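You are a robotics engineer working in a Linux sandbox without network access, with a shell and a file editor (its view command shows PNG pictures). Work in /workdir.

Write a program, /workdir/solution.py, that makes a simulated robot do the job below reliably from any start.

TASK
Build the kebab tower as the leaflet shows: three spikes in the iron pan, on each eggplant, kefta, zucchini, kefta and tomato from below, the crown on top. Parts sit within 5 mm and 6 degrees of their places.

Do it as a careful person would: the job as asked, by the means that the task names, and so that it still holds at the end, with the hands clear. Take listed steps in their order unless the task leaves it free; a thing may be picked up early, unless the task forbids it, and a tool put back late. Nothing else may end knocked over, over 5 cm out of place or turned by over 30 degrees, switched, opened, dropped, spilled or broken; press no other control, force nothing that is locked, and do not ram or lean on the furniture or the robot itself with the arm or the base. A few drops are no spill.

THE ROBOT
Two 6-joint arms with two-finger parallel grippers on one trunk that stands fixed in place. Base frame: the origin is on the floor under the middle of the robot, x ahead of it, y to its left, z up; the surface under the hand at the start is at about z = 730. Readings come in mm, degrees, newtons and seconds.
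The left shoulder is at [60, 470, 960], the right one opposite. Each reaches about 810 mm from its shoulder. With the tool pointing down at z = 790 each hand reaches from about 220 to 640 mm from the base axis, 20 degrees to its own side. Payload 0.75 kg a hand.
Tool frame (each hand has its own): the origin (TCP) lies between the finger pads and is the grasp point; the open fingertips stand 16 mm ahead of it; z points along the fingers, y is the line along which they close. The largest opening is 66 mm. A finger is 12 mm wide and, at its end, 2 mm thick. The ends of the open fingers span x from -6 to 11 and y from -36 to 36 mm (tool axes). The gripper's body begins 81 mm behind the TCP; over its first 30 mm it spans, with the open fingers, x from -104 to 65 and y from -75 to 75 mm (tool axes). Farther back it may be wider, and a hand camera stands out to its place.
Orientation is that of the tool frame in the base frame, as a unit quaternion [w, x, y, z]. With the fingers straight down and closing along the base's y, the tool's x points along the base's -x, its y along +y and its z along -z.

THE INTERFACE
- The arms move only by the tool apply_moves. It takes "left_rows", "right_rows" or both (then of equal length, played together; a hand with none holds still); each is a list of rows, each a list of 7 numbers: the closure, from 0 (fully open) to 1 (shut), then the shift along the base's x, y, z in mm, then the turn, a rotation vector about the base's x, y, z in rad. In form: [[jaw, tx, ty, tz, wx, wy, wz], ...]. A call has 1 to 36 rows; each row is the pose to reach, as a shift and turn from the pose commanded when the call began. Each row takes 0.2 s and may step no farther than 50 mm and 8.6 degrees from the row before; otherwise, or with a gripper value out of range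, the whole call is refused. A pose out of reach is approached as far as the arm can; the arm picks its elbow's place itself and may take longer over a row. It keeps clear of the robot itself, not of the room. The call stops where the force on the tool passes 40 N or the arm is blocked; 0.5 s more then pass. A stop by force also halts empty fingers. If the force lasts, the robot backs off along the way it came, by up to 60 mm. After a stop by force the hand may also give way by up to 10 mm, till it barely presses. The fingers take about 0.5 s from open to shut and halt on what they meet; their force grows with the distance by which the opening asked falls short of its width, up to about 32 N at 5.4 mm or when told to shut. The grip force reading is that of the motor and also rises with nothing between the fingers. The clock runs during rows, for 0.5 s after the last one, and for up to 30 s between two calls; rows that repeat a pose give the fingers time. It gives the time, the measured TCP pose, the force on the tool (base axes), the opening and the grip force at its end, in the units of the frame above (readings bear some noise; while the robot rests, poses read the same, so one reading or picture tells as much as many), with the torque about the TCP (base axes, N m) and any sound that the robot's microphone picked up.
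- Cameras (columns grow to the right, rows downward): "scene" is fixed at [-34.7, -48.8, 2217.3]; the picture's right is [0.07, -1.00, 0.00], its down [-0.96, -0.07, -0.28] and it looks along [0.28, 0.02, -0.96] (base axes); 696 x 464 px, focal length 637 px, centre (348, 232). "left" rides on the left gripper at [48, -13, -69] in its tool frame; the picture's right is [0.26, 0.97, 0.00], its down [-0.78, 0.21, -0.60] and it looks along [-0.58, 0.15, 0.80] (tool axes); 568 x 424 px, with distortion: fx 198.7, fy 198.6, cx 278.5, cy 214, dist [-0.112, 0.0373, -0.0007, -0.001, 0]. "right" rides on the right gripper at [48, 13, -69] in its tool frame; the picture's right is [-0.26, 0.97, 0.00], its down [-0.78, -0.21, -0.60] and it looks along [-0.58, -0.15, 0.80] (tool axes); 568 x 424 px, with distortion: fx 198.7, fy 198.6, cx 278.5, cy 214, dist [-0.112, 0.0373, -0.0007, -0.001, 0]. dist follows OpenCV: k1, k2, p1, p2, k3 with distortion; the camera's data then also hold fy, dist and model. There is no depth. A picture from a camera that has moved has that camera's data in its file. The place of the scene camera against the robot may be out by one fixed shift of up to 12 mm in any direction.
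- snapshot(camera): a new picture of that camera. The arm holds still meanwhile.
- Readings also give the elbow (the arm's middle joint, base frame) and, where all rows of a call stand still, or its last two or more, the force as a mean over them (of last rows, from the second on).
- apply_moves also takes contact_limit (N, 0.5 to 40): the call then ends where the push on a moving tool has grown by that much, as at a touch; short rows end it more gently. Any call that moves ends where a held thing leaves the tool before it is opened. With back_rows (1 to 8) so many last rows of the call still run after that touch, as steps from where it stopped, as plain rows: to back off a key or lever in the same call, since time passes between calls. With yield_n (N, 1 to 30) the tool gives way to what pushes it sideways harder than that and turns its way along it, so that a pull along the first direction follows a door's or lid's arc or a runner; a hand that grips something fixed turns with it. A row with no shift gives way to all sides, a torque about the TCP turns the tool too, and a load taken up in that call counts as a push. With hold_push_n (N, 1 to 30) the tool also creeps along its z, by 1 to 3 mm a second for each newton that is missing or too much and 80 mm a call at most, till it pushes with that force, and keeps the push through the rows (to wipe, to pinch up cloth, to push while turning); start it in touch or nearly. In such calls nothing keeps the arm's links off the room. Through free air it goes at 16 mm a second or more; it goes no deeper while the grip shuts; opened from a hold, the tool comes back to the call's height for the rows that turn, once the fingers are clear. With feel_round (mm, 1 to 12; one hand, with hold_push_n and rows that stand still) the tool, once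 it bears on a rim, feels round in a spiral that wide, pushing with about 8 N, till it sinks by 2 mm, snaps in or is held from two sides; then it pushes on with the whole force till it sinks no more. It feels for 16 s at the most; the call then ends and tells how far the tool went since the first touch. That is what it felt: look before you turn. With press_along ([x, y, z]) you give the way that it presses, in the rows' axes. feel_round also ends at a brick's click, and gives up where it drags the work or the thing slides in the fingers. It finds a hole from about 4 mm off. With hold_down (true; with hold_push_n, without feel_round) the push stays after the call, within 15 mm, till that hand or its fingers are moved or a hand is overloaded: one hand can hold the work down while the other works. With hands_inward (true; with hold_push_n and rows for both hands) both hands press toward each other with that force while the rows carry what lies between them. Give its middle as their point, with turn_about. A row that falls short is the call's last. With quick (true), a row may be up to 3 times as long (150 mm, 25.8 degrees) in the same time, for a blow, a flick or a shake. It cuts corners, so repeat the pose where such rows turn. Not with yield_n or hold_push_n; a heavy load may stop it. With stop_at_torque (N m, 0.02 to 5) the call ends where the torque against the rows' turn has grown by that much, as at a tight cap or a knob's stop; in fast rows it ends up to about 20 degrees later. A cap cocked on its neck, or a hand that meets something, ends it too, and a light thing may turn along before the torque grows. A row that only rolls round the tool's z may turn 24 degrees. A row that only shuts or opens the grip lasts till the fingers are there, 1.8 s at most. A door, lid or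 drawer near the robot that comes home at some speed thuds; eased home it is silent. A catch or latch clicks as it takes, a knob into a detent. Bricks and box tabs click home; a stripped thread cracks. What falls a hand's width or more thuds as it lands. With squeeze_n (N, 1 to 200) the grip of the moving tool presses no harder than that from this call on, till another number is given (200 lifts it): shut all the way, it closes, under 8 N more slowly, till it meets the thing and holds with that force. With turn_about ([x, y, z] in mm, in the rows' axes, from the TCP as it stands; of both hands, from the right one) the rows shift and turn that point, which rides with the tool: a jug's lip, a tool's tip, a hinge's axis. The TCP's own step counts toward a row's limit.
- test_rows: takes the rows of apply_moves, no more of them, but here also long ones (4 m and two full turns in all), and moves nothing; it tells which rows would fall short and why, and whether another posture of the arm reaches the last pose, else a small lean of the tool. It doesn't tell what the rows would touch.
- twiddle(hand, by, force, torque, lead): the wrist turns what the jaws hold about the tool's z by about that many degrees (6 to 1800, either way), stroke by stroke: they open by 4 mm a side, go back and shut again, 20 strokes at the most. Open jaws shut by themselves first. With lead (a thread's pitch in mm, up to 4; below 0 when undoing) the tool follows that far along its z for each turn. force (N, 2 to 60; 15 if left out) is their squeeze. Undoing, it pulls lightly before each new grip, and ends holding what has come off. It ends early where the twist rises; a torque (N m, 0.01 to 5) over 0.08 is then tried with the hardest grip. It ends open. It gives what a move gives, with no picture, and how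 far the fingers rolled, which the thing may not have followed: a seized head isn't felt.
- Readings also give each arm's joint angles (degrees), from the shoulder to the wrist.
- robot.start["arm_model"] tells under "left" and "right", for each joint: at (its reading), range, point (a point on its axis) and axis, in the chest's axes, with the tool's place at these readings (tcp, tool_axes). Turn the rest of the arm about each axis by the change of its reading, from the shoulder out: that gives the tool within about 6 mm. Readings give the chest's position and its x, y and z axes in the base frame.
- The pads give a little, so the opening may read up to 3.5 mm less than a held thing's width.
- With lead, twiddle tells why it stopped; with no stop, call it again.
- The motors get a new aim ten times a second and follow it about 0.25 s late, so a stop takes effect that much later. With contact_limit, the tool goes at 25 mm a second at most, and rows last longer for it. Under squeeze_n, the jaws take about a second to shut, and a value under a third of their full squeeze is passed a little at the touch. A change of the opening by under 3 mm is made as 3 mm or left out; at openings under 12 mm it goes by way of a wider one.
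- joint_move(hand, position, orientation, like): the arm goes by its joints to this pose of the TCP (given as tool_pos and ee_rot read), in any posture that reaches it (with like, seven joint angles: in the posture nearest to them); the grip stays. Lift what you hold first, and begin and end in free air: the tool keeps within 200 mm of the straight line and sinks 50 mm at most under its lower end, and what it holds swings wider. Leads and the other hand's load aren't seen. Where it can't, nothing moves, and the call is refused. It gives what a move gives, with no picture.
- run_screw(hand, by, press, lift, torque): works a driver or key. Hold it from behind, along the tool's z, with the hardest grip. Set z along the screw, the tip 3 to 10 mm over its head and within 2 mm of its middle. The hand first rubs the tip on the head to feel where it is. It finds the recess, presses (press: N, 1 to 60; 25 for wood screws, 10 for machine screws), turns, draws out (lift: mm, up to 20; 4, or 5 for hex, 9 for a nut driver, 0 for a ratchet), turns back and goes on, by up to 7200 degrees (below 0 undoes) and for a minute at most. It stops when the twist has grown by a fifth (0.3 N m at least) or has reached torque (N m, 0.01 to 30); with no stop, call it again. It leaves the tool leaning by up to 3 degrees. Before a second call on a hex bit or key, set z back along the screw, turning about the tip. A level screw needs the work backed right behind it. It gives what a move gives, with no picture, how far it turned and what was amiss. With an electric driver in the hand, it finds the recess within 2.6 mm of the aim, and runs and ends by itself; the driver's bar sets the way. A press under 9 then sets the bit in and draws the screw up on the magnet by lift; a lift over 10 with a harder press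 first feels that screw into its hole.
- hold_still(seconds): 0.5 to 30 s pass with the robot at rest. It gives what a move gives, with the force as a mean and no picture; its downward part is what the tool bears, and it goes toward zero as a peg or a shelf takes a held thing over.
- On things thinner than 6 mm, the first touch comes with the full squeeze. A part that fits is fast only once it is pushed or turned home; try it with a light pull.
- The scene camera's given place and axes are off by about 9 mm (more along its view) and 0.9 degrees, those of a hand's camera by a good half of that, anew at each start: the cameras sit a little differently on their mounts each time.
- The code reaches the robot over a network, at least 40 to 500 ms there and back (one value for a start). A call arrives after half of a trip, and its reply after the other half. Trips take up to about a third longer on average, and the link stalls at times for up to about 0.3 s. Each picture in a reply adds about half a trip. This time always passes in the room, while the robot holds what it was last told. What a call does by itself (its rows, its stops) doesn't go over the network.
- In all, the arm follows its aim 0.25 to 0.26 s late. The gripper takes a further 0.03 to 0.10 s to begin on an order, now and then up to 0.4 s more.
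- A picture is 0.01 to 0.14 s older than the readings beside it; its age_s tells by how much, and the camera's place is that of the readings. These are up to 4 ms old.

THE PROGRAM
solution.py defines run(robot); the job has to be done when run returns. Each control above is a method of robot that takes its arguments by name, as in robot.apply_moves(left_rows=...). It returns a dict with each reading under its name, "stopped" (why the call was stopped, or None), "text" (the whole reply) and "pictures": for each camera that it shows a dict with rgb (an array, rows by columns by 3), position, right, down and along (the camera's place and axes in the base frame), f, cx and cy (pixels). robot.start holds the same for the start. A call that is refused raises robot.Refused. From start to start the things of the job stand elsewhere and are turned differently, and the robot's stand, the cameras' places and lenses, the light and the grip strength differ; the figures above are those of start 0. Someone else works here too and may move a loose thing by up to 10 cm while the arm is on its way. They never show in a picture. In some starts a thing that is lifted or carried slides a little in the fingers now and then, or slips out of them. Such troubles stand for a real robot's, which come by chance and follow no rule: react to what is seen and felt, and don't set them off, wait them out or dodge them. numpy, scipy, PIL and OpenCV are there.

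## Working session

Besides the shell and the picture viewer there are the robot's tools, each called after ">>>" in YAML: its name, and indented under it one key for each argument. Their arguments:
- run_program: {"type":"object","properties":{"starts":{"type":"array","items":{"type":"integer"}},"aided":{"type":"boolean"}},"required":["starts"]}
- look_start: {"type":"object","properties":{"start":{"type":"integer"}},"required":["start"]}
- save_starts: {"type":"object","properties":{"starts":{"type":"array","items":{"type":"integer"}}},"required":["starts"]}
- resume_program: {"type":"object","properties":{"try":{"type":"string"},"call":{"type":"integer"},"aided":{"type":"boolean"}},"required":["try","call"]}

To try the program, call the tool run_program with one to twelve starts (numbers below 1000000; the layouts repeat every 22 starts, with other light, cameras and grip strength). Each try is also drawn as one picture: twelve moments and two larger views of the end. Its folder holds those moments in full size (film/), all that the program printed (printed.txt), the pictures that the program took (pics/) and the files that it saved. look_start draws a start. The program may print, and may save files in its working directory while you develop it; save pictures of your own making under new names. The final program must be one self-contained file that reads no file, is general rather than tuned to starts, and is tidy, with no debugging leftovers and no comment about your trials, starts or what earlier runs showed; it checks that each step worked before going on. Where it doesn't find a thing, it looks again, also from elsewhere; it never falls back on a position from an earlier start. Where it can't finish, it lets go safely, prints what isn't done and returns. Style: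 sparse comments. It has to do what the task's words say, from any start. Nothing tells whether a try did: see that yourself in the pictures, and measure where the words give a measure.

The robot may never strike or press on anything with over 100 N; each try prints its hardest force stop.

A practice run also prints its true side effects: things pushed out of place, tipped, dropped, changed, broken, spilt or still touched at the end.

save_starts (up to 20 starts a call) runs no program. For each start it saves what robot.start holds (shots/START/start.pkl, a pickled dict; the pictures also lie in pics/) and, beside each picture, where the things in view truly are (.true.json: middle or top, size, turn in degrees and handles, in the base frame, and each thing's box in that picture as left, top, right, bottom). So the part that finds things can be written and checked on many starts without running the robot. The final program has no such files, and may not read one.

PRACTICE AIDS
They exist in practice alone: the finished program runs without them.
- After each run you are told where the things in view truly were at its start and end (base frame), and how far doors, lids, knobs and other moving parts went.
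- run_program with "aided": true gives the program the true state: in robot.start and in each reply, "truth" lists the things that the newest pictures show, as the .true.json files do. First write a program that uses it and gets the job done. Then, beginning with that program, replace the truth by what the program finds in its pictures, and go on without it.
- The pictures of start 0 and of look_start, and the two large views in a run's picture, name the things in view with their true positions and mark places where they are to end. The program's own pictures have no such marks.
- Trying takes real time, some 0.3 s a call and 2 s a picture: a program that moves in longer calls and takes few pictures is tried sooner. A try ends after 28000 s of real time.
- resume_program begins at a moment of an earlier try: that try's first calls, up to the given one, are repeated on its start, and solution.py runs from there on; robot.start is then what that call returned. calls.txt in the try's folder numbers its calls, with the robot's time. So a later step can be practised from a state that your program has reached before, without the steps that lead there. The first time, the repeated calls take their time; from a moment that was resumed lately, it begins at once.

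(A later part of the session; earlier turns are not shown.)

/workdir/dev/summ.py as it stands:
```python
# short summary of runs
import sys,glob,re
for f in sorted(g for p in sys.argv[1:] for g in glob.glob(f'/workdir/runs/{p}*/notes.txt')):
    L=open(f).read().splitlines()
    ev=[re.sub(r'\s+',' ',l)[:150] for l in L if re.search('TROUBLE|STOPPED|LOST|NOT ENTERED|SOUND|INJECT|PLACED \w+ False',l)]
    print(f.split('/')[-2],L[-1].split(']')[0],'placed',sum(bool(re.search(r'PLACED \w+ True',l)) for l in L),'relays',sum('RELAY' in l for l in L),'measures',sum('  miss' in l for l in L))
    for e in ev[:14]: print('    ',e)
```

>>> run_program:
  starts: [13,16,19,22,23,24,25,26]

```text
start 13: the program ran to its end; ended at 1147 s after 605 calls; force stops 0; side effects: none; picture: runs/017_start13/film.png
truly, at the start (base frame, mm): iron drip pan middle [522.0, 6.0, 745.0], turned -90.0 degrees; steel spike middle [545.0, -150.0, 820.0], turned -90.0 degrees; steel spike middle [545.0, -205.0, 820.0], turned -90.0 degrees; steel spike middle [545.0, -260.0, 820.0], turned -90.0 degrees; eggplant round middle [480.0, 429.0, 741.0], turned -100.0 degrees; eggplant round middle [384.0, 203.0, 749.0], turned -141.0 degrees; eggplant round middle [277.0, 109.0, 741.0], turned -162.0 degrees; kefta patty middle [450.0, -427.0, 742.0], turned 153.0 degrees; kefta patty middle [685.0, -279.0, 742.0], turned -3.0 degrees; kefta patty middle [419.0, -273.0, 750.0], turned 114.0 degrees; zucchini round middle [461.0, 242.0, 748.0], turned -150.0 degrees; zucchini round middle [551.0, 261.0, 748.0], turned 58.0 degrees; zucchini round middle [565.0, 348.0, 747.0], turned -48.0 degrees; kefta patty middle [317.0, -208.0, 746.0], turned -77.0 degrees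; kefta patty middle [354.0, -406.0, 742.0], turned 96.0 degrees; kefta patty middle [275.0, -94.0, 742.0], turned 46.0 degrees
truly, at the end (base frame, mm): iron drip pan middle [522.0, 6.0, 745.0], turned -90.0 degrees; steel spike middle [497.0, 49.0, 826.0], turned -30.0 degrees; eggplant round middle [497.0, 49.0, 781.0], turned 147.0 degrees; eggplant round middle [572.0, 6.0, 781.0], turned 120.0 degrees; eggplant round middle [498.0, -38.0, 781.0], turned 150.0 degrees; kefta patty middle [496.0, -37.0, 848.0], turned 128.0 degrees; kefta patty middle [571.0, 5.0, 804.0], turned 18.0 degrees; kefta patty middle [497.0, 50.0, 848.0], turned 67.0 degrees; zucchini round middle [497.0, -37.0, 826.0], turned 155.0 degrees; zucchini round middle [497.0, 50.0, 826.0], turned 59.0 degrees; zucchini round middle [573.0, 5.0, 826.0], turned -87.0 degrees; kefta patty middle [496.0, -37.0, 804.0], turned 147.0 degrees; kefta patty middle [572.0, 5.0, 848.0], turned 38.0 degrees; kefta patty middle [498.0, 50.0, 804.0], turned 112.0 degrees; small tomato middle [496.0, 50.0, 875.0], turned -120.0 degrees; small tomato middle [571.0, 6.0, 875.0], turned -81.0 degrees
Trying again, since the spike is not seen in its place.
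Trying again, since the left arm stopped short (None).
Trying again, since the tomato does not go in.
The tower is built.

start 16: the program ran to its end; ended at 1042 s after 440 calls; force stops 0; side effects: none; picture: runs/017_start16/film.png
truly, at the start (base frame, mm): iron drip pan middle [405.0, -28.0, 745.0], turned -176.0 degrees; steel spike middle [575.0, -134.0, 820.0], turned -83.0 degrees; steel spike middle [582.0, -188.0, 820.0], turned -83.0 degrees; steel spike middle [589.0, -243.0, 820.0], turned -83.0 degrees; eggplant round middle [353.0, 126.0, 747.0], turned 138.0 degrees; eggplant round middle [474.0, 158.0, 749.0], turned -4.0 degrees; eggplant round middle [561.0, 315.0, 749.0], turned 51.0 degrees; kefta patty middle [577.0, -334.0, 742.0], turned -89.0 degrees; kefta patty middle [351.0, -495.0, 742.0], turned -155.0 degrees; kefta patty middle [395.0, -372.0, 750.0], turned 85.0 degrees; zucchini round middle [364.0, 247.0, 748.0], turned -74.0 degrees; zucchini round middle [675.0, 181.0, 740.0], turned -170.0 degrees; zucchini round middle [499.0, 392.0, 740.0], turned 121.0 degrees; kefta patty middle [426.0, -288.0, 750.0], turned 91.0 degrees; kefta patty middle [695.0, -269.0, 742.0], turned -167.0 degrees; kefta patty middle [332.0, -172.0, 746.0], turned 38.0 degrees
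truly, at the end (base frame, mm): iron drip pan middle [405.0, -28.0, 745.0], turned -176.0 degrees; steel spike middle [360.0, -6.0, 826.0], turned -46.0 degrees; eggplant round middle [408.0, -77.0, 781.0], turned 129.0 degrees; eggplant round middle [447.0, 1.0, 781.0], turned -76.0 degrees; eggplant round middle [359.0, -5.0, 781.0], turned -21.0 degrees; kefta patty middle [409.0, -77.0, 804.0], turned -83.0 degrees; kefta patty middle [361.0, -6.0, 848.0], turned 152.0 degrees; kefta patty middle [409.0, -79.0, 848.0], turned 37.0 degrees; zucchini round middle [407.0, -78.0, 826.0], turned -161.0 degrees; zucchini round middle [446.0, -1.0, 826.0], turned 141.0 degrees; zucchini round middle [359.0, -6.0, 826.0], turned 43.0 degrees; kefta patty middle [446.0, 0.0, 848.0], turned 47.0 degrees; kefta patty middle [360.0, -7.0, 804.0], turned -143.0 degrees; kefta patty middle [447.0, 1.0, 804.0], turned 21.0 degrees; small tomato middle [446.0, 0.0, 875.0], turned 150.0 degrees; small tomato middle [408.0, -78.0, 875.0], turned 14.0 degrees
The tower is built.

start 19: the program ran to its end; ended at 897 s after 460 calls; force stops 0; side effects: none; picture: runs/017_start19/film.png
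truly, at the start (base frame, mm): iron drip pan middle [480.0, -90.0, 745.0], turned -90.0 degrees; steel spike middle [605.0, -279.0, 820.0], turned -99.0 degrees; steel spike middle [596.0, -333.0, 820.0], turned -99.0 degrees; steel spike middle [588.0, -388.0, 820.0], turned -99.0 degrees; eggplant round middle [290.0, 151.0, 745.0], turned -142.0 degrees; eggplant round middle [624.0, 239.0, 741.0], turned 160.0 degrees; eggplant round middle [323.0, 75.0, 749.0], turned -8.0 degrees; kefta patty middle [449.0, -226.0, 750.0], turned -2.0 degrees; kefta patty middle [623.0, -118.0, 742.0], turned -100.0 degrees; kefta patty middle [451.0, -295.0, 750.0], turned -156.0 degrees; zucchini round middle [320.0, -47.0, 740.0], turned 24.0 degrees; zucchini round middle [497.0, 55.0, 748.0], turned -156.0 degrees; zucchini round middle [604.0, 104.0, 740.0], turned 90.0 degrees; kefta patty middle [340.0, -547.0, 742.0], turned -100.0 degrees; kefta patty middle [276.0, -346.0, 742.0], turned -33.0 degrees; kefta patty middle [443.0, -543.0, 742.0], turned -16.0 degrees
truly, at the end (base frame, mm): iron drip pan middle [480.0, -90.0, 745.0], turned -90.0 degrees; eggplant round middle [454.0, -132.0, 781.0], turned 140.0 degrees; eggplant round middle [455.0, -46.0, 781.0], turned 161.0 degrees; eggplant round middle [529.0, -89.0, 781.0], turned -14.0 degrees; kefta patty middle [530.0, -90.0, 804.0], turned -13.0 degrees; kefta patty middle [454.0, -46.0, 804.0], turned -88.0 degrees; kefta patty middle [454.0, -132.0, 804.0], turned -77.0 degrees; zucchini round middle [530.0, -90.0, 826.0], turned 43.0 degrees; zucchini round middle [455.0, -134.0, 826.0], turned -126.0 degrees; zucchini round middle [455.0, -47.0, 826.0], turned 72.0 degrees; kefta patty middle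 [455.0, -134.0, 848.0], turned 55.0 degrees; kefta patty middle [531.0, -89.0, 848.0], turned -105.0 degrees; kefta patty middle [455.0, -46.0, 848.0], turned 109.0 degrees; small tomato middle [455.0, -46.0, 875.0], turned 141.0 degrees; small tomato middle [455.0, -134.0, 875.0], turned -91.0 degrees; small tomato middle [530.0, -90.0, 875.0], turned -89.0 degrees
The tower is built.

start 22: the program ran to its end; ended at 1115 s after 489 calls; force stops 0; side effects: none; picture: runs/017_start22/film.png
truly, at the start (base frame, mm): iron drip pan middle [496.0, 6.0, 745.0], turned -81.0 degrees; steel spike middle [571.0, -156.0, 820.0], turned -81.0 degrees; steel spike middle [579.0, -210.0, 820.0], turned -81.0 degrees; steel spike middle [588.0, -265.0, 820.0], turned -81.0 degrees; eggplant round middle [303.0, 396.0, 746.0], turned 58.0 degrees; eggplant round middle [320.0, 110.0, 741.0], turned -89.0 degrees; eggplant round middle [365.0, 247.0, 749.0], turned 28.0 degrees; kefta patty middle [293.0, -132.0, 746.0], turned 128.0 degrees; kefta patty middle [352.0, -449.0, 742.0], turned 75.0 degrees; kefta patty middle [333.0, -47.0, 742.0], turned -134.0 degrees; zucchini round middle [479.0, 328.0, 748.0], turned -91.0 degrees; zucchini round middle [635.0, 355.0, 740.0], turned -5.0 degrees; zucchini round middle [278.0, 25.0, 740.0], turned 161.0 degrees; kefta patty middle [269.0, -271.0, 742.0], turned 27.0 degrees; kefta patty middle [473.0, -423.0, 742.0], turned -164.0 degrees; kefta patty middle [342.0, -338.0, 750.0], turned -169.0 degrees
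truly, at the end (base frame, mm): iron drip pan middle [496.0, 6.0, 745.0], turned -81.0 degrees; eggplant round middle [466.0, 44.0, 781.0], turned 17.0 degrees; eggplant round middle [479.0, -42.0, 781.0], turned -121.0 degrees; eggplant round middle [546.0, 12.0, 781.0], turned 82.0 degrees; kefta patty middle [546.0, 12.0, 804.0], turned 172.0 degrees; kefta patty middle [478.0, -41.0, 848.0], turned 4.0 degrees; kefta patty middle [466.0, 44.0, 804.0], turned -117.0 degrees; zucchini round middle [546.0, 13.0, 826.0], turned -57.0 degrees; zucchini round middle [464.0, 45.0, 826.0], turned -40.0 degrees; zucchini round middle [479.0, -41.0, 826.0], turned 113.0 degrees; kefta patty middle [466.0, 44.0, 848.0], turned -87.0 degrees; kefta patty middle [477.0, -41.0, 804.0], turned 157.0 degrees; kefta patty middle [545.0, 12.0, 848.0], turned 132.0 degrees; small tomato middle [546.0, 14.0, 875.0], turned -140.0 degrees; small tomato middle [478.0, -41.0, 875.0], turned -144.0 degrees; small tomato middle [466.0, 44.0, 875.0], turned -98.0 degrees
Trying again, since this grip does not suit the eggplant as it lies.
The tower is built.

start 23: the program ran to its end; ended at 1624 s after 694 calls; force stops 0; side effects: none; picture: runs/017_start23/film.png
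truly, at the start (base frame, mm): iron drip pan middle [479.0, 25.0, 745.0], turned -89.0 degrees; steel spike middle [543.0, -139.0, 820.0], turned -99.0 degrees; steel spike middle [535.0, -193.0, 820.0], turned -99.0 degrees; steel spike middle [527.0, -248.0, 820.0], turned -99.0 degrees; eggplant round middle [273.0, 401.0, 741.0], turned -132.0 degrees; eggplant round middle [366.0, 238.0, 749.0], turned 97.0 degrees; eggplant round middle [536.0, 263.0, 749.0], turned 41.0 degrees; kefta patty middle [364.0, -460.0, 742.0], turned -84.0 degrees; kefta patty middle [711.0, -238.0, 742.0], turned 138.0 degrees; zucchini round middle [682.0, 311.0, 740.0], turned -46.0 degrees; zucchini round middle [270.0, 238.0, 740.0], turned -172.0 degrees; zucchini round middle [323.0, 87.0, 740.0], turned 173.0 degrees; kefta patty middle [293.0, 2.0, 742.0], turned 11.0 degrees; kefta patty middle [322.0, -67.0, 742.0], turned -77.0 degrees; kefta patty middle [465.0, -440.0, 742.0], turned -145.0 degrees; small tomato middle [529.0, 411.0, 745.0], turned -74.0 degrees
truly, at the end (base frame, mm): iron drip pan middle [479.0, 25.0, 745.0], turned -89.0 degrees; steel spike middle [453.0, 68.0, 826.0], turned -26.0 degrees; eggplant round middle [454.0, -19.0, 781.0], turned 12.0 degrees; eggplant round middle [530.0, 26.0, 781.0], turned -58.0 degrees; eggplant round middle [453.0, 67.0, 781.0], turned 68.0 degrees; kefta patty middle [455.0, -18.0, 848.0], turned -33.0 degrees; kefta patty middle [529.0, 26.0, 848.0], turned -134.0 degrees; kefta patty middle [453.0, 68.0, 804.0], turned 131.0 degrees; zucchini round middle [453.0, 69.0, 826.0], turned -82.0 degrees; zucchini round middle [529.0, 27.0, 826.0], turned -85.0 degrees; zucchini round middle [455.0, -20.0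, 826.0], turned 160.0 degrees; kefta patty middle [454.0, -18.0, 804.0], turned -36.0 degrees; kefta patty middle [528.0, 27.0, 804.0], turned -83.0 degrees; kefta patty middle [453.0, 69.0, 848.0], turned -175.0 degrees; small tomato middle [530.0, 26.0, 875.0], turned -176.0 degrees; small tomato middle [454.0, 69.0, 875.0], turned 33.0 degrees
Trying again, since the eggplant is not where it was.
Trying again, since no eggplant is to be seen.
Trying again, since no eggplant is to be seen.
Trying again, since the tomato does not go in.
The tower is built.

start 24: the program ran to its end; ended at 1138 s after 484 calls; force stops 0; side effects: none; picture: runs/017_start24/film.png
truly, at the start (base frame, mm): iron drip pan middle [480.0, 10.0, 745.0], turned -90.0 degrees; steel spike middle [567.0, -148.0, 820.0], turned -98.0 degrees; steel spike middle [560.0, -202.0, 820.0], turned -98.0 degrees; steel spike middle [553.0, -257.0, 820.0], turned -98.0 degrees; eggplant round middle [420.0, 223.0, 749.0], turned -175.0 degrees; eggplant round middle [326.0, 174.0, 741.0], turned 4.0 degrees; eggplant round middle [330.0, -21.0, 741.0], turned 43.0 degrees; kefta patty middle [327.0, 71.0, 742.0], turned 97.0 degrees; kefta patty middle [297.0, -273.0, 748.0], turned 151.0 degrees; kefta patty middle [396.0, -384.0, 746.0], turned -4.0 degrees; zucchini round middle [635.0, 98.0, 740.0], turned -109.0 degrees; zucchini round middle [497.0, 269.0, 748.0], turned 28.0 degrees; zucchini round middle [473.0, 440.0, 740.0], turned 77.0 degrees; kefta patty middle [267.0, -184.0, 742.0], turned 81.0 degrees; kefta patty middle [481.0, -370.0, 747.0], turned -95.0 degrees; kefta patty middle [484.0, -271.0, 747.0], turned 155.0 degrees
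truly, at the end (base frame, mm): iron drip pan middle [480.0, 10.0, 745.0], turned -90.0 degrees; eggplant round middle [530.0, 10.0, 781.0], turned 37.0 degrees; eggplant round middle [454.0, -33.0, 781.0], turned 131.0 degrees; eggplant round middle [454.0, 53.0, 781.0], turned 37.0 degrees; kefta patty middle [455.0, 53.0, 804.0], turned 156.0 degrees; kefta patty middle [455.0, 54.0, 848.0], turned 31.0 degrees; kefta patty middle [455.0, -33.0, 848.0], turned 122.0 degrees; zucchini round middle [454.0, -33.0, 826.0], turned -67.0 degrees; zucchini round middle [454.0, 54.0, 826.0], turned 40.0 degrees; zucchini round middle [529.0, 10.0, 826.0], turned -48.0 degrees; kefta patty middle [529.0, 11.0, 848.0], turned 116.0 degrees; kefta patty middle [455.0, -33.0, 804.0], turned -21.0 degrees; kefta patty middle [529.0, 10.0, 804.0], turned -156.0 degrees; small tomato middle [530.0, 10.0, 875.0], turned 8.0 degrees; small tomato middle [455.0, -34.0, 875.0], turned -76.0 degrees; small tomato middle [454.0, 54.0, 875.0], turned 30.0 degrees
Trying again, since the eggplant is not where it was.
The tower is built.

start 25: the program ran to its end; ended at 887 s after 494 calls; force stops 0; side effects: none; picture: runs/017_start25/film.png
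truly, at the start (base frame, mm): iron drip pan middle [553.0, 5.0, 745.0], turned -94.0 degrees; steel spike middle [587.0, -142.0, 820.0], turned -79.0 degrees; steel spike middle [598.0, -196.0, 820.0], turned -79.0 degrees; steel spike middle [608.0, -250.0, 820.0], turned -79.0 degrees; eggplant round middle [358.0, 58.0, 741.0], turned 112.0 degrees; eggplant round middle [506.0, 318.0, 749.0], turned 161.0 degrees; eggplant round middle [317.0, 312.0, 741.0], turned 75.0 degrees; kefta patty middle [340.0, -28.0, 742.0], turned 96.0 degrees; kefta patty middle [416.0, -452.0, 742.0], turned 141.0 degrees; kefta patty middle [347.0, -257.0, 748.0], turned -52.0 degrees; zucchini round middle [666.0, 147.0, 740.0], turned -180.0 degrees; zucchini round middle [614.0, 434.0, 740.0], turned -17.0 degrees; zucchini round middle [459.0, 151.0, 748.0], turned -57.0 degrees; kefta patty middle [479.0, -324.0, 750.0], turned -4.0 degrees; kefta patty middle [347.0, -103.0, 742.0], turned -144.0 degrees; kefta patty middle [544.0, -418.0, 742.0], turned 121.0 degrees
truly, at the end (base frame, mm): iron drip pan middle [552.0, 5.0, 745.0], turned -94.0 degrees; eggplant round middle [524.0, -37.0, 781.0], turned 76.0 degrees; eggplant round middle [530.0, 49.0, 781.0], turned 77.0 degrees; eggplant round middle [603.0, 2.0, 781.0], turned -62.0 degrees; kefta patty middle [524.0, -38.0, 804.0], turned 35.0 degrees; kefta patty middle [602.0, 1.0, 848.0], turned 94.0 degrees; kefta patty middle [531.0, 49.0, 848.0], turned 155.0 degrees; zucchini round middle [523.0, -36.0, 826.0], turned -179.0 degrees; zucchini round middle [529.0, 49.0, 826.0], turned -101.0 degrees; zucchini round middle [603.0, 2.0, 826.0], turned -3.0 degrees; kefta patty middle [525.0, -37.0,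 848.0], turned -39.0 degrees; kefta patty middle [529.0, 50.0, 804.0], turned -126.0 degrees; kefta patty middle [603.0, 2.0, 804.0], turned 86.0 degrees; small tomato middle [530.0, 49.0, 875.0], turned -23.0 degrees; small tomato middle [603.0, 1.0, 875.0], turned 36.0 degrees; small tomato middle [524.0, -36.0, 875.0], turned 1.0 degrees
The tower is built.

start 26: the program ran to its end; ended at 1018 s after 474 calls; force stops 0; side effects: none; picture: runs/017_start26/film.png
truly, at the start (base frame, mm): iron drip pan middle [505.0, 15.0, 745.0], turned -98.0 degrees; steel spike middle [548.0, -148.0, 820.0], turned -90.0 degrees; steel spike middle [548.0, -203.0, 820.0], turned -90.0 degrees; steel spike middle [549.0, -258.0, 820.0], turned -90.0 degrees; eggplant round middle [397.0, 289.0, 749.0], turned 2.0 degrees; eggplant round middle [438.0, 190.0, 749.0], turned 33.0 degrees; eggplant round middle [292.0, 129.0, 744.0], turned 121.0 degrees; kefta patty middle [276.0, -300.0, 742.0], turned 61.0 degrees; kefta patty middle [664.0, -298.0, 742.0], turned 104.0 degrees; kefta patty middle [531.0, -358.0, 742.0], turned 84.0 degrees; zucchini round middle [443.0, 397.0, 745.0], turned 173.0 degrees; zucchini round middle [337.0, 431.0, 740.0], turned -56.0 degrees; zucchini round middle [276.0, 250.0, 740.0], turned 84.0 degrees; kefta patty middle [342.0, 44.0, 742.0], turned 130.0 degrees; kefta patty middle [326.0, -50.0, 742.0], turned -94.0 degrees; kefta patty middle [637.0, -186.0, 742.0], turned -11.0 degrees
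truly, at the end (base frame, mm): iron drip pan middle [505.0, 15.0, 745.0], turned -98.0 degrees; eggplant round middle [486.0, 61.0, 781.0], turned -82.0 degrees; eggplant round middle [555.0, 8.0, 781.0], turned 74.0 degrees; eggplant round middle [475.0, -24.0, 781.0], turned 74.0 degrees; kefta patty middle [555.0, 10.0, 848.0], turned -41.0 degrees; kefta patty middle [555.0, 8.0, 804.0], turned 104.0 degrees; kefta patty middle [474.0, -25.0, 848.0], turned 162.0 degrees; zucchini round middle [486.0, 61.0, 826.0], turned 36.0 degrees; zucchini round middle [476.0, -24.0, 826.0], turned 172.0 degrees; zucchini round middle [555.0, 9.0, 826.0], turned -150.0 degrees; kefta patty middle [485.0, 60.0, 848.0], turned 136.0 degrees; kefta patty middle [486.0, 61.0, 804.0], turned -83.0 degrees; kefta patty middle [475.0, -24.0, 804.0], turned 13.0 degrees; small tomato middle [474.0, -25.0, 875.0], turned -88.0 degrees; small tomato middle [486.0, 61.0, 875.0], turned -3.0 degrees; small tomato middle [554.0, 9.0, 875.0], turned -96.0 degrees
The tower is built.
```

```bash
cd /workdir && ls && wc -l src/*.py && python3 dev/summ.py 017
```

```text
dev
pics
runs
shots
solution.py
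src
src_v1
start0
v
   63 src/a_head.py
  139 src/b_shapes.py
  176 src/c_view.py
  296 src/d_find.py
  176 src/e_arm.py
   65 src/f_calib.py
  198 src/g_plan.py
  528 src/h_job.py
 1641 total
017_start13 [c603 p272 125s placed 19 relays 0 measures 65
     [c81 p36 29s] PLACED spike False [ 3.66 2.94 -6.05] 1.26 [0.79 0.73]
     [c81 p36 29s] TROUBLE the spike is not seen in its place
     [c438 p196 94s] STOPPED left None 25.85 ["left joints allow a turn about the tool's z of: [160.0, -190.0]"]
     [c441 p196 94s] TROUBLE the left arm stopped short (None)
     [c466 p210 96s] TROUBLE the tomato does not go in
     [c506 p226 101s] PLACED tomato False [0. 0. 0.] 0.92 [0.08 0.01 0.1 ]
017_start16 [c438 p193 103s placed 19 relays 0 measures 42
017_start19 [c458 p200 100s placed 19 relays 1 measures 43
017_start22 [c487 p219 115s placed 19 relays 1 measures 52
     [c133 p61 36s] TROUBLE this grip does not suit the eggplant as it lies
017_start23 [c692 p311 206s placed 19 relays 0 measures 56
     [c218 p98 74s] TROUBLE the eggplant is not where it was
     [c250 p112 79s] PLACED eggplant False [0. 0. 0.] 0.63 [0.18 0.28 0.19]
     [c250 p112 93s] TROUBLE no eggplant is to be seen
     [c282 p126 97s] PLACED eggplant False [0. 0. 0.] 0.63 [0.24 0.17 0.25]
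     [c282 p126 111s] TROUBLE no eggplant is to be seen
     [c314 p140 116s] PLACED eggplant False [0. 0. 0.] 0.63 [0.24 0.16 0.14]
     [c564 p255 183s] TROUBLE the tomato does not go in
     [c604 p271 188s] PLACED tomato False [0. 0. 0.] 1.93 [0.09 0.2 0.05]
017_start24 [c482 p209 99s placed 19 relays 0 measures 42
     [c151 p67 42s] TROUBLE the eggplant is not where it was
     [c184 p81 47s] PLACED eggplant False [0. 0. 0.] 0.36 [0.3 0.22 0.07]
017_start25 [c492 p225 72s placed 19 relays 0 measures 58
     [c133 p60 39s] SOUND ['heard: thud']
     [c457 p208 69s] NOT ENTERED
017_start26 [c472 p211 97s placed 19 relays 0 measures 51/workdir/dev/summ.py:5: SyntaxWarning: invalid escape sequence '\w'
  ev=[re.sub(r'\s+',' ',l)[:150] for l in L if re.search('TROUBLE|STOPPED|LOST|NOT ENTERED|SOUND|INJECT|PLACED \w+ False',l)]
```

```bash
cd /workdir && cat src/a_head.py src/b_shapes.py src/c_view.py
```

```text
"""Builds the kebab tower with two tilted hands: one works while the other watches from the side."""
from collections import Counter
from contextlib import suppress
from copy import copy

import cv2
import numpy as np
from scipy import ndimage
from scipy.optimize import least_squares, linear_sum_assignment
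from scipy.spatial import ConvexHull
from scipy.spatial.transform import Rotation

TABLE, BOARD = 730.0, 8.0
UP = np.array([0.0, 0.0, 1.0])
norm, inv = np.linalg.norm, np.linalg.inv
from dev.hooks import note, trace, finish, count, show  # dev


def rot(vector):
    return Rotation.from_rotvec(vector).as_matrix()


def turn_of(matrix):
    return Rotation.from_matrix(matrix).as_rotvec()


def spin(degrees):
    return rot(UP * np.radians(degrees))


def pose(p, R=np.eye(3)):
    T = np.zeros(np.broadcast_shapes(np.shape(p)[:-1], R.shape[:-2]) + (4, 4))
    T[..., :3, :3], T[..., :3, 3], T[..., 3, 3] = R, p, 1
    return T


def unit(v):
    return v / np.maximum(norm(v, axis=-1, keepdims=True), 1e-9)


def leaning(axis):
    """The smallest turn that takes the upright to this axis."""
    return rot(unit(np.cross(UP, axis)) * np.arccos(np.clip(axis[2], -1, 1)))


def bearing(v):
    return np.degrees(np.arctan2(v[1], v[0]))


def wrap(angle, period=360):
    return (angle + period / 2) % period - period / 2


def gap(a, b):
    return norm(a[:2] - b[:2])


def grid(*axes):
    return np.stack(np.meshgrid(*axes, indexing="ij"), -1).reshape(-1, len(axes)).astype(float)


def span(half, step):
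    return np.arange(-int(half / step), int(half / step) + 1) * step
# ---------------------------------------------------------------- shapes

class Solid:
    """A convex piece. A flat one (facing given) shows from that side only and hides nothing."""

    def __init__(self, points, facing=None, hides=True, weight=1.0):
        self.points, self.facing, self.weight = np.asarray(points, float), facing, weight
        self.middle, self.planes = self.points.mean(0), None
        self.reach = norm(self.points - self.middle, axis=1).max()
        if hides and facing is None:
            self.planes = np.unique(ConvexHull(self.points).equations.round(4), axis=0)


def turned(profile, at=(0, 0), **options):
    sides = 6 * int(2 + np.sqrt(max(r for r, _ in profile)))
    a = np.linspace(0, 2 * np.pi, sides, endpoint=False)
    rings = [np.c_[at[0] + r * np.cos(a), at[1] + r * np.sin(a), np.full(sides, z)] for r, z in profile]
    return Solid(np.vstack(rings), **options)


def disc(r, z, at=(0, 0), side=1, weight=1.0):
    return turned([(r, z)], at, facing=UP * side, weight=weight)


def rounded(radius, half, across, down):
    a = np.radians(np.linspace(0, 90, 6))
    upper = list(zip(radius - across + across * np.cos(a), half - down + down * np.sin(a)))
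    return upper + [(r, -z) for r, z in upper]


def food_shape(profile, cut=0.0, dimple=0.0):
    half = max(z for _, z in profile)
    holes = [disc(4.05, side * (half - dimple), side=side, weight=2) for side in (1, -1)]
    return [turned(profile), *holes, *(disc(cut, side * half, side=side) for side in (1, -1) if cut)]


def crown_shape():
    solids = [turned([(12, 16), (13.7, 32), (11.5, 37)])]
    for corner in CORNERS:
        along = unit(corner)
        solids += [turned([(10.3, 0), (10.3, CUP)], corner, weight=0.3), disc(10.3, CUP, corner)]
        solids += [Solid(np.outer([16, 42], along) + side * np.cross(UP, along) + CUP * UP, hides=False, weight=0.5) for side in (8.4, -8.4)]
        solids.append(Solid(grid([10, 47], [-8.4, 8.4], [CUP - 4, CUP + 1]) @ spin(bearing(corner)).T, weight=0))
    return solids


FOOD = {"eggplant": (23, 11), "zucchini": (19.7, 10), "kefta": (21.8, 12), "tomato": (18.7, 15)}
LAYERS = ["eggplant", "kefta", "zucchini", "kefta", "tomato"]
NEEDED = {"spike": 3, "crown": 1, **{kind: 3 * LAYERS.count(kind) for kind in FOOD}}
GRIP_WIDTH = {"spike": 5.3, "crown": 27.0, **{kind: 2 * radius for kind, (radius, _) in FOOD.items()}}
GRIP_HEIGHT, SLIDE, PAD = {"spike": 85.0, "crown": 28.0}, {"spike": 50}, np.array([3.0, 0, 8])
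SOCKET, SOCKET_FLOOR, SPIKE, STUB, COLLAR, CUP, KNOB = 30.0, 10.0, 172.0, 22.0, 29.5, 15.0, 32.0
CORNERS = np.array([spin(a) @ [50, 0, 0] for a in (0, 120, 240)])

SHAPES = {
    "eggplant": food_shape([(22.5, -11), (22.5, 11)], cut=22.4),
    "zucchini": food_shape([(19.45, -9.9), (19.45, 9.9)], cut=19.3),
    "kefta": food_shape(rounded(21.7, 12, 7.9, 7.1), dimple=0.7),
    "tomato": food_shape(rounded(18.5, 15, 11.8, 9.4), dimple=1.3),
    "spike": [turned([(2.65, COLLAR), (2.65, 158), (1.1, SPIKE)]), turned([(11, STUB), (11, COLLAR)], weight=0.3),
              disc(11, COLLAR), turned([(2.65, 0), (2.65, STUB)])],
    "pan": [turned([(88.6, 0), (95.4, 21.3)], hides=False), disc(91.5, 21.3, weight=0.5), *(disc(11.6, SOCKET, c) for c in CORNERS),
            *(disc(3.05, SOCKET - 1.3, c, weight=3) for c in CORNERS)],
    "crown": crown_shape(),
    "rack": [turned([(28, 0), (28, 25)], weight=0)],
}
# Outer radius, bottom, top and bore of the cylinders that a hand has to keep clear of.
BULK = {kind: [(radius, -half, half, 0)] for kind, (radius, half) in FOOD.items()}
BULK.update(spike=[(3, 0, SPIKE, 0), (11, STUB, COLLAR, 0)], pan=[(96, 0, 22, 86)], socket=[(12, 0, SOCKET, 0)],
            crown=[(61, 0, CUP, 0), (14, 0, 37, 0)], skewer=[(23, 0, 130, 0), (3, 0, SOCKET_FLOOR + SPIKE, 0)],
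            rack=[(32, 0, 26, 0)], column=[(100, -400, 40, 0)])


def mirrored(opening, *pieces, **options):
    return [Solid((np.array(piece, float) + [0, opening / 2, 0]) * [1, side, 1], **options) for piece in pieces for side in (1, -1)]


def finger_edges(opening):
    heel, toe, notch = (10, -0.3, 16), (0.7, -0.4, 16), (3.35, 1.8, -1.05)
    return mirrored(opening, (heel, toe), (heel, toe), (toe, (-16.6, 4.3, -30.3)), ((10, 1.5, 16), (16.85, 17.75, -19.9)),
                    (notch, (-9.55, 5.4, -35.2)), (notch, (9.6, 4.1, -30)), hides=False)


def finger_bulk(opening):
    blade = [(x, y, z) for z, xs, ys in ((16, (0.7, 10), (-0.3, 1.5)), (-40, (-20.5, 20.5), (5.5, 27))) for x in xs for y in ys]
    return mirrored(opening, blade, grid([-26, 24], [6, 27], [-40, -56]), grid([-21, 20], [7, 27], [-56, -78]), weight=0)


class Body:
    def __init__(self, kind, p, R=None, solids=None, margin=0.0):
        self.kind, self.margin = kind, margin
        self.p, self.R = np.array(p, float), np.eye(3) if R is None else R
        self.solids = SHAPES.get(kind, []) if solids is None else solids

    def copy(self, move=np.eye(4)):
        return Body(self.kind, move[:3] @ [*self.p, 1], move[:3, :3] @ self.R, self.solids, self.margin)

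    def at(self, local):
        return np.asarray(local, float) @ self.R.T + self.p

    def nudge(self, step):
        self.p, self.R = self.p + step[:3], rot(step[3:]) @ self.R

    @property
    def pose(self):
        return pose(self.p, self.R)

    @pose.setter
    def pose(self, T):
        self.p, self.R = T[:3, 3].copy(), T[:3, :3].copy()

    @property
    def axis(self):
        return self.R[:, 2]

    @property
    def lean(self):
        return np.degrees(np.arccos(min(1.0, abs(self.R[2, 2]))))

    def distance(self, X):
        Y = (X - self.p) @ self.R
        r, least = np.hypot(Y[..., 0], Y[..., 1]), np.inf
        for radius, bottom, top, bore in BULK[self.kind]:
            out, over = np.maximum(r - radius, bore - r if bore else -radius), np.maximum(bottom - Y[..., 2], Y[..., 2] - top)
            least = np.minimum(least, np.where((out > 0) & (over > 0), np.hypot(out, over), np.maximum(out, over)))
        return least

    def hides(self, eye, points, margin):
        start, rays = (eye - self.p) @ self.R, (points - eye) @ self.R
        hidden = np.zeros(len(points), bool)
        for solid in self.solids:
            if solid.planes is not None:
                near = norm(np.cross(unit(rays), solid.middle - start), axis=1) < solid.reach + margin
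                slope = rays[near] @ solid.planes[:, :3].T
                room = margin - solid.planes[:, 3] - solid.planes[:, :3] @ start
                t = room / np.where(np.abs(slope) < 1e-9, 1e-9, slope)
                enter = np.where(slope < 0, t, 0).max(1)
                hidden[near] |= (enter < np.where(slope >= 0, t, 1).min(1)) & (enter < 1)
        return hidden
# ---------------------------------------------------------------- pictures and model fitting

def sample(image, uv):
    flat = uv.reshape(-1, 2).astype(np.float32)
    padded = np.zeros((-(-len(flat) // 1024) * 1024, 2), np.float32)
    padded[:len(flat)] = flat
    values = cv2.remap(image, padded.reshape(-1, 1024, 2), None, cv2.INTER_LINEAR, borderMode=cv2.BORDER_REPLICATE)
    return values.reshape(len(padded), -1)[:len(flat)].reshape(uv.shape[:-1] + image.shape[2:])


class View:
    """A picture with its camera's pose and the things known to stand in the way."""

    def __init__(self, picture):
        self.C = np.array(picture["position"], float)
        self.R = Rotation.from_matrix(np.c_[picture["right"], picture["down"], picture["along"]]).as_matrix()
        self.f = np.array([picture["f"], picture.get("fy", picture["f"])])
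        self.c = np.array([picture["cx"], picture["cy"]]) - 0.5
        self.dist = np.array(picture.get("dist", np.zeros(5)), float)
        self.rgb = np.asarray(picture["rgb"])
        self.size = np.array(self.rgb.shape[1::-1])
        self.screens = []
        level = np.log(cv2.GaussianBlur(self.rgb.astype(np.float32), (0, 0), 0.7) + 6)
        r, g, b = cv2.split(level)
        self.tint = cv2.merge([r - g, g - b, (r + g + b) / 3])
        tone = cv2.GaussianBlur((self.rgb.astype(np.float32) + 30) ** 2, (0, 0), 0.8)
        around = cv2.GaussianBlur(tone, (0, 0), 5) * 2
        mix = np.array([[1 / 3, 1 / 3, 1 / 3], [2, -2, 0], [0, 1.5, -1.5]], np.float32)
        self.slopes = [cv2.transform(cv2.Sobel(tone, -1, *d, scale=1 / 8) / around, mix) for d in ((1, 0), (0, 1))]

    @property
    def pose(self):
        return pose(self.C, self.R)

    @pose.setter
    def pose(self, T):
        self.C, self.R = T[:3, 3].copy(), T[:3, :3].copy()

    def nudge(self, step, pivot):
        turn = rot(step[3:])
        self.C, self.R = pivot + turn @ (self.C - pivot) + step[:3], turn @ self.R

    def lens(self, Y):
        z = np.maximum(Y[..., 2], 1e-3)
        x, y = Y[..., 0] / z, Y[..., 1] / z
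        k1, k2, p1, p2, k3 = self.dist
        r = np.minimum(x * x + y * y, 25)
        g = 1 + r * (k1 + r * (k2 + r * k3))
        uv = [x * g + 2 * p1 * x * y + p2 * (r + 2 * x * x), y * g + p1 * (r + 2 * y * y) + 2 * p2 * x * y]
        return np.stack(uv, -1) * self.f + self.c

    def project(self, X):
        return self.lens((X - self.C) @ self.R)

    def sees(self, X, border=4):
        uv = self.project(X)
        return ((X - self.C) @ self.R[:, 2] > 5) & (uv > border).all(-1) & (uv < self.size - 1 - border).all(-1)

    def clear(self, X, others=()):
        free = self.sees(X)
        for body in [*self.screens, *others]:
            free[free] = ~body.hides(self.C, X[free], body.margin)
        return free

    def slope(self, uv, normals):
        return sample(self.slopes[0], uv) * normals[..., :1] + sample(self.slopes[1], uv) * normals[..., 1:]

    def edginess(self, uv, normals):
        """0..1: how surely an edge with this normal runs through these pixels."""
        gx, gy = sample(self.slopes[0], uv), sample(self.slopes[1], uv)
        across = ((gx * normals[..., :1] + gy * normals[..., 1:]) ** 2).sum(-1)
        along = ((gx * normals[..., 1:] - gy * normals[..., :1]) ** 2).sum(-1)
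        strength = np.sqrt(np.maximum(across - 2 * along, 0))
        return strength / (strength + 0.04)


def outline(view, body, others=(), step=2.5):
    """Visible contour points of a body, their outward normals in the picture and their weights."""
    parts = [np.zeros((0, 7))]
    for solid in body.solids:
        X = body.at(solid.points)
        if solid.weight == 0 or solid.facing is not None and (body.R @ solid.facing) @ unit(view.C - X[0]) < 0.12:
            continue
        Y = (X - view.C) @ view.R
        X, Y = X[Y[:, 2] > 5], Y[Y[:, 2] > 5]
        if len(X) < 2:
            continue
        hull = cv2.convexHull((Y[:, :2] / Y[:, 2:]).astype(np.float32), returnPoints=False)[:, 0]
        loop = X[np.r_[hull, hull[0]]]
        arc = np.r_[0, np.cumsum(norm(np.diff(unit(loop - view.C), axis=0), axis=1))] * view.f[0]
        marks = np.linspace(0, arc[-1], max(8, int(arc[-1] / step)), endpoint=False)
        here, ahead, behind = (np.stack([np.interp((marks + d) % arc[-1], arc, c) for c in loop.T], 1) for d in (0, 1, -1))
        tangent = unit(view.project(ahead) - view.project(behind))
        parts.append(np.c_[here, tangent[:, 1], -tangent[:, 0], np.full(len(here), solid.weight), np.zeros(len(here))])
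    table = np.vstack(parts)
    table = table[view.clear(table[:, :3], [o for o in others if o is not body])]
    table = table[~body.hides(view.C, table[:, :3], -0.7)]
    return table[:, :3], table[:, 3:5], table[:, 5]


def seek(views, body, steps, others=(), penalty=0.0):
    """Moves the body by that one of the steps (shift and turn) which puts its contour best on edges."""
    score, total = np.zeros(len(steps)), 1e-6
    turns = rot(steps[:, 3:])
    for view in views:
        X, normals, weights = outline(view, body, others, step=4)
        keep = slice(None, None, 1 + len(X) // 250)
        X, normals, weights = X[keep], normals[keep], weights[keep]
        if len(X):
            moved = (X - body.p) @ turns.transpose(0, 2, 1) + body.p + steps[:, None, :3]
            score += view.edginess(view.project(moved), normals) @ weights
            total += weights.sum()
    best = np.argmax(score / total - (penalty + 1e-6) * norm(steps * [1, 1, 1, 30, 30, 30], axis=1))
    body.nudge(steps[best])
    return score[best] / total


def edge_offsets(view, X, normals, reach):
    """For each contour point: how far along its normal the nearest good edge lies, and how good it is."""
    offsets = span(reach + 0.5, 0.5)
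    line = view.project(X)[:, None] + normals[:, None] * offsets[:, None]
    strength = norm(view.slope(line, normals[:, None]), axis=-1)
    left, middle, right = strength[:, :-2], strength[:, 1:-1], strength[:, 2:]
    peaks = np.where((middle >= left) & (middle > right), np.sqrt(middle), 0) * np.exp(-0.7 * (offsets[1:-1] / reach) ** 2)
    best, rows = peaks.argmax(1), np.arange(len(X))
    a, b, c = left[rows, best], middle[rows, best], right[rows, best]
    fine = np.clip(0.5 * (a - c) / np.minimum(a - 2 * b + c, -1e-9), -0.5, 0.5)
    quality = view.edginess(line[rows, best + 1], normals) * (peaks[rows, best] > 0)
    return offsets[best + 1] + 0.5 * fine, quality


def doubt(shift, rise, lean, yaw):
    return np.array([shift, shift, rise, *np.radians([lean, lean, yaw])]) + 1e-6


def refine(views, free, others=(), loose=(), reaches=(5, 4, 3, 2, 2)):
    """Fits bodies to the edges in the views. free and loose pair bodies and views with the doubt in their poses."""
    movers = [m for m, _ in (*free, *loose)]
    bodies = [b for b, _ in free]
    others = bodies + [other for other in others if other not in bodies]
    stiffness = np.concatenate([d for _, d in (*free, *loose)]) ** -2.0
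    moved = np.zeros(len(stiffness))
    pivot = bodies[0].p.copy()
    for reach in reaches:
        rows, misses, trust = [np.zeros((0, len(moved)))], [np.zeros(0)], [np.zeros(0)]
        for view in views:
            for body in bodies:
                X, normals, weights = outline(view, body, others)
                if len(X) < 5:
                    continue
                uv = view.project(X)
                g = np.stack([((view.project(X + 0.1 * e) - uv) * normals).sum(1) * 10 for e in np.eye(3)], 1)
                J = np.zeros((len(X), len(moved)))
                for mover, about, sign in ((body, body.p, 1), (view, pivot, -1)):
                    if mover in movers:
                        k = 6 * movers.index(mover)
                        J[:, k:k + 6] = sign * np.c_[g, np.cross(X - about, g)]
                miss, quality = edge_offsets(view, X, normals, reach)
                rows.append(J), misses.append(miss), trust.append(weights * quality)
        J, miss, trust = np.vstack(rows), np.concatenate(misses), np.concatenate(trust)
        step = np.zeros(len(moved))
        for width in (reach, reach / 2, reach / 3, reach / 3):
            w = trust / (1 + ((miss - J @ step) / width) ** 2) ** 2
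            step = np.linalg.solve(J.T @ (J * w[:, None]) + np.diag(stiffness), J.T @ (w * miss) - stiffness * moved)
        moved += step
        for mover, part in zip(movers, step.reshape(-1, 6)):
            mover.nudge(part) if isinstance(mover, Body) else mover.nudge(part, pivot)


def support(view, body, others=(), least=12):
    """The share of a body's visible contour that lies on edges."""
    X, normals, weights = outline(view, body, others)
    if len(X) < least:
        return 0.0
    miss, quality = edge_offsets(view, X, normals, 2)
    return np.average(np.minimum(quality / 0.35, 1) * (np.abs(miss) < 1.3), weights=weights)
```

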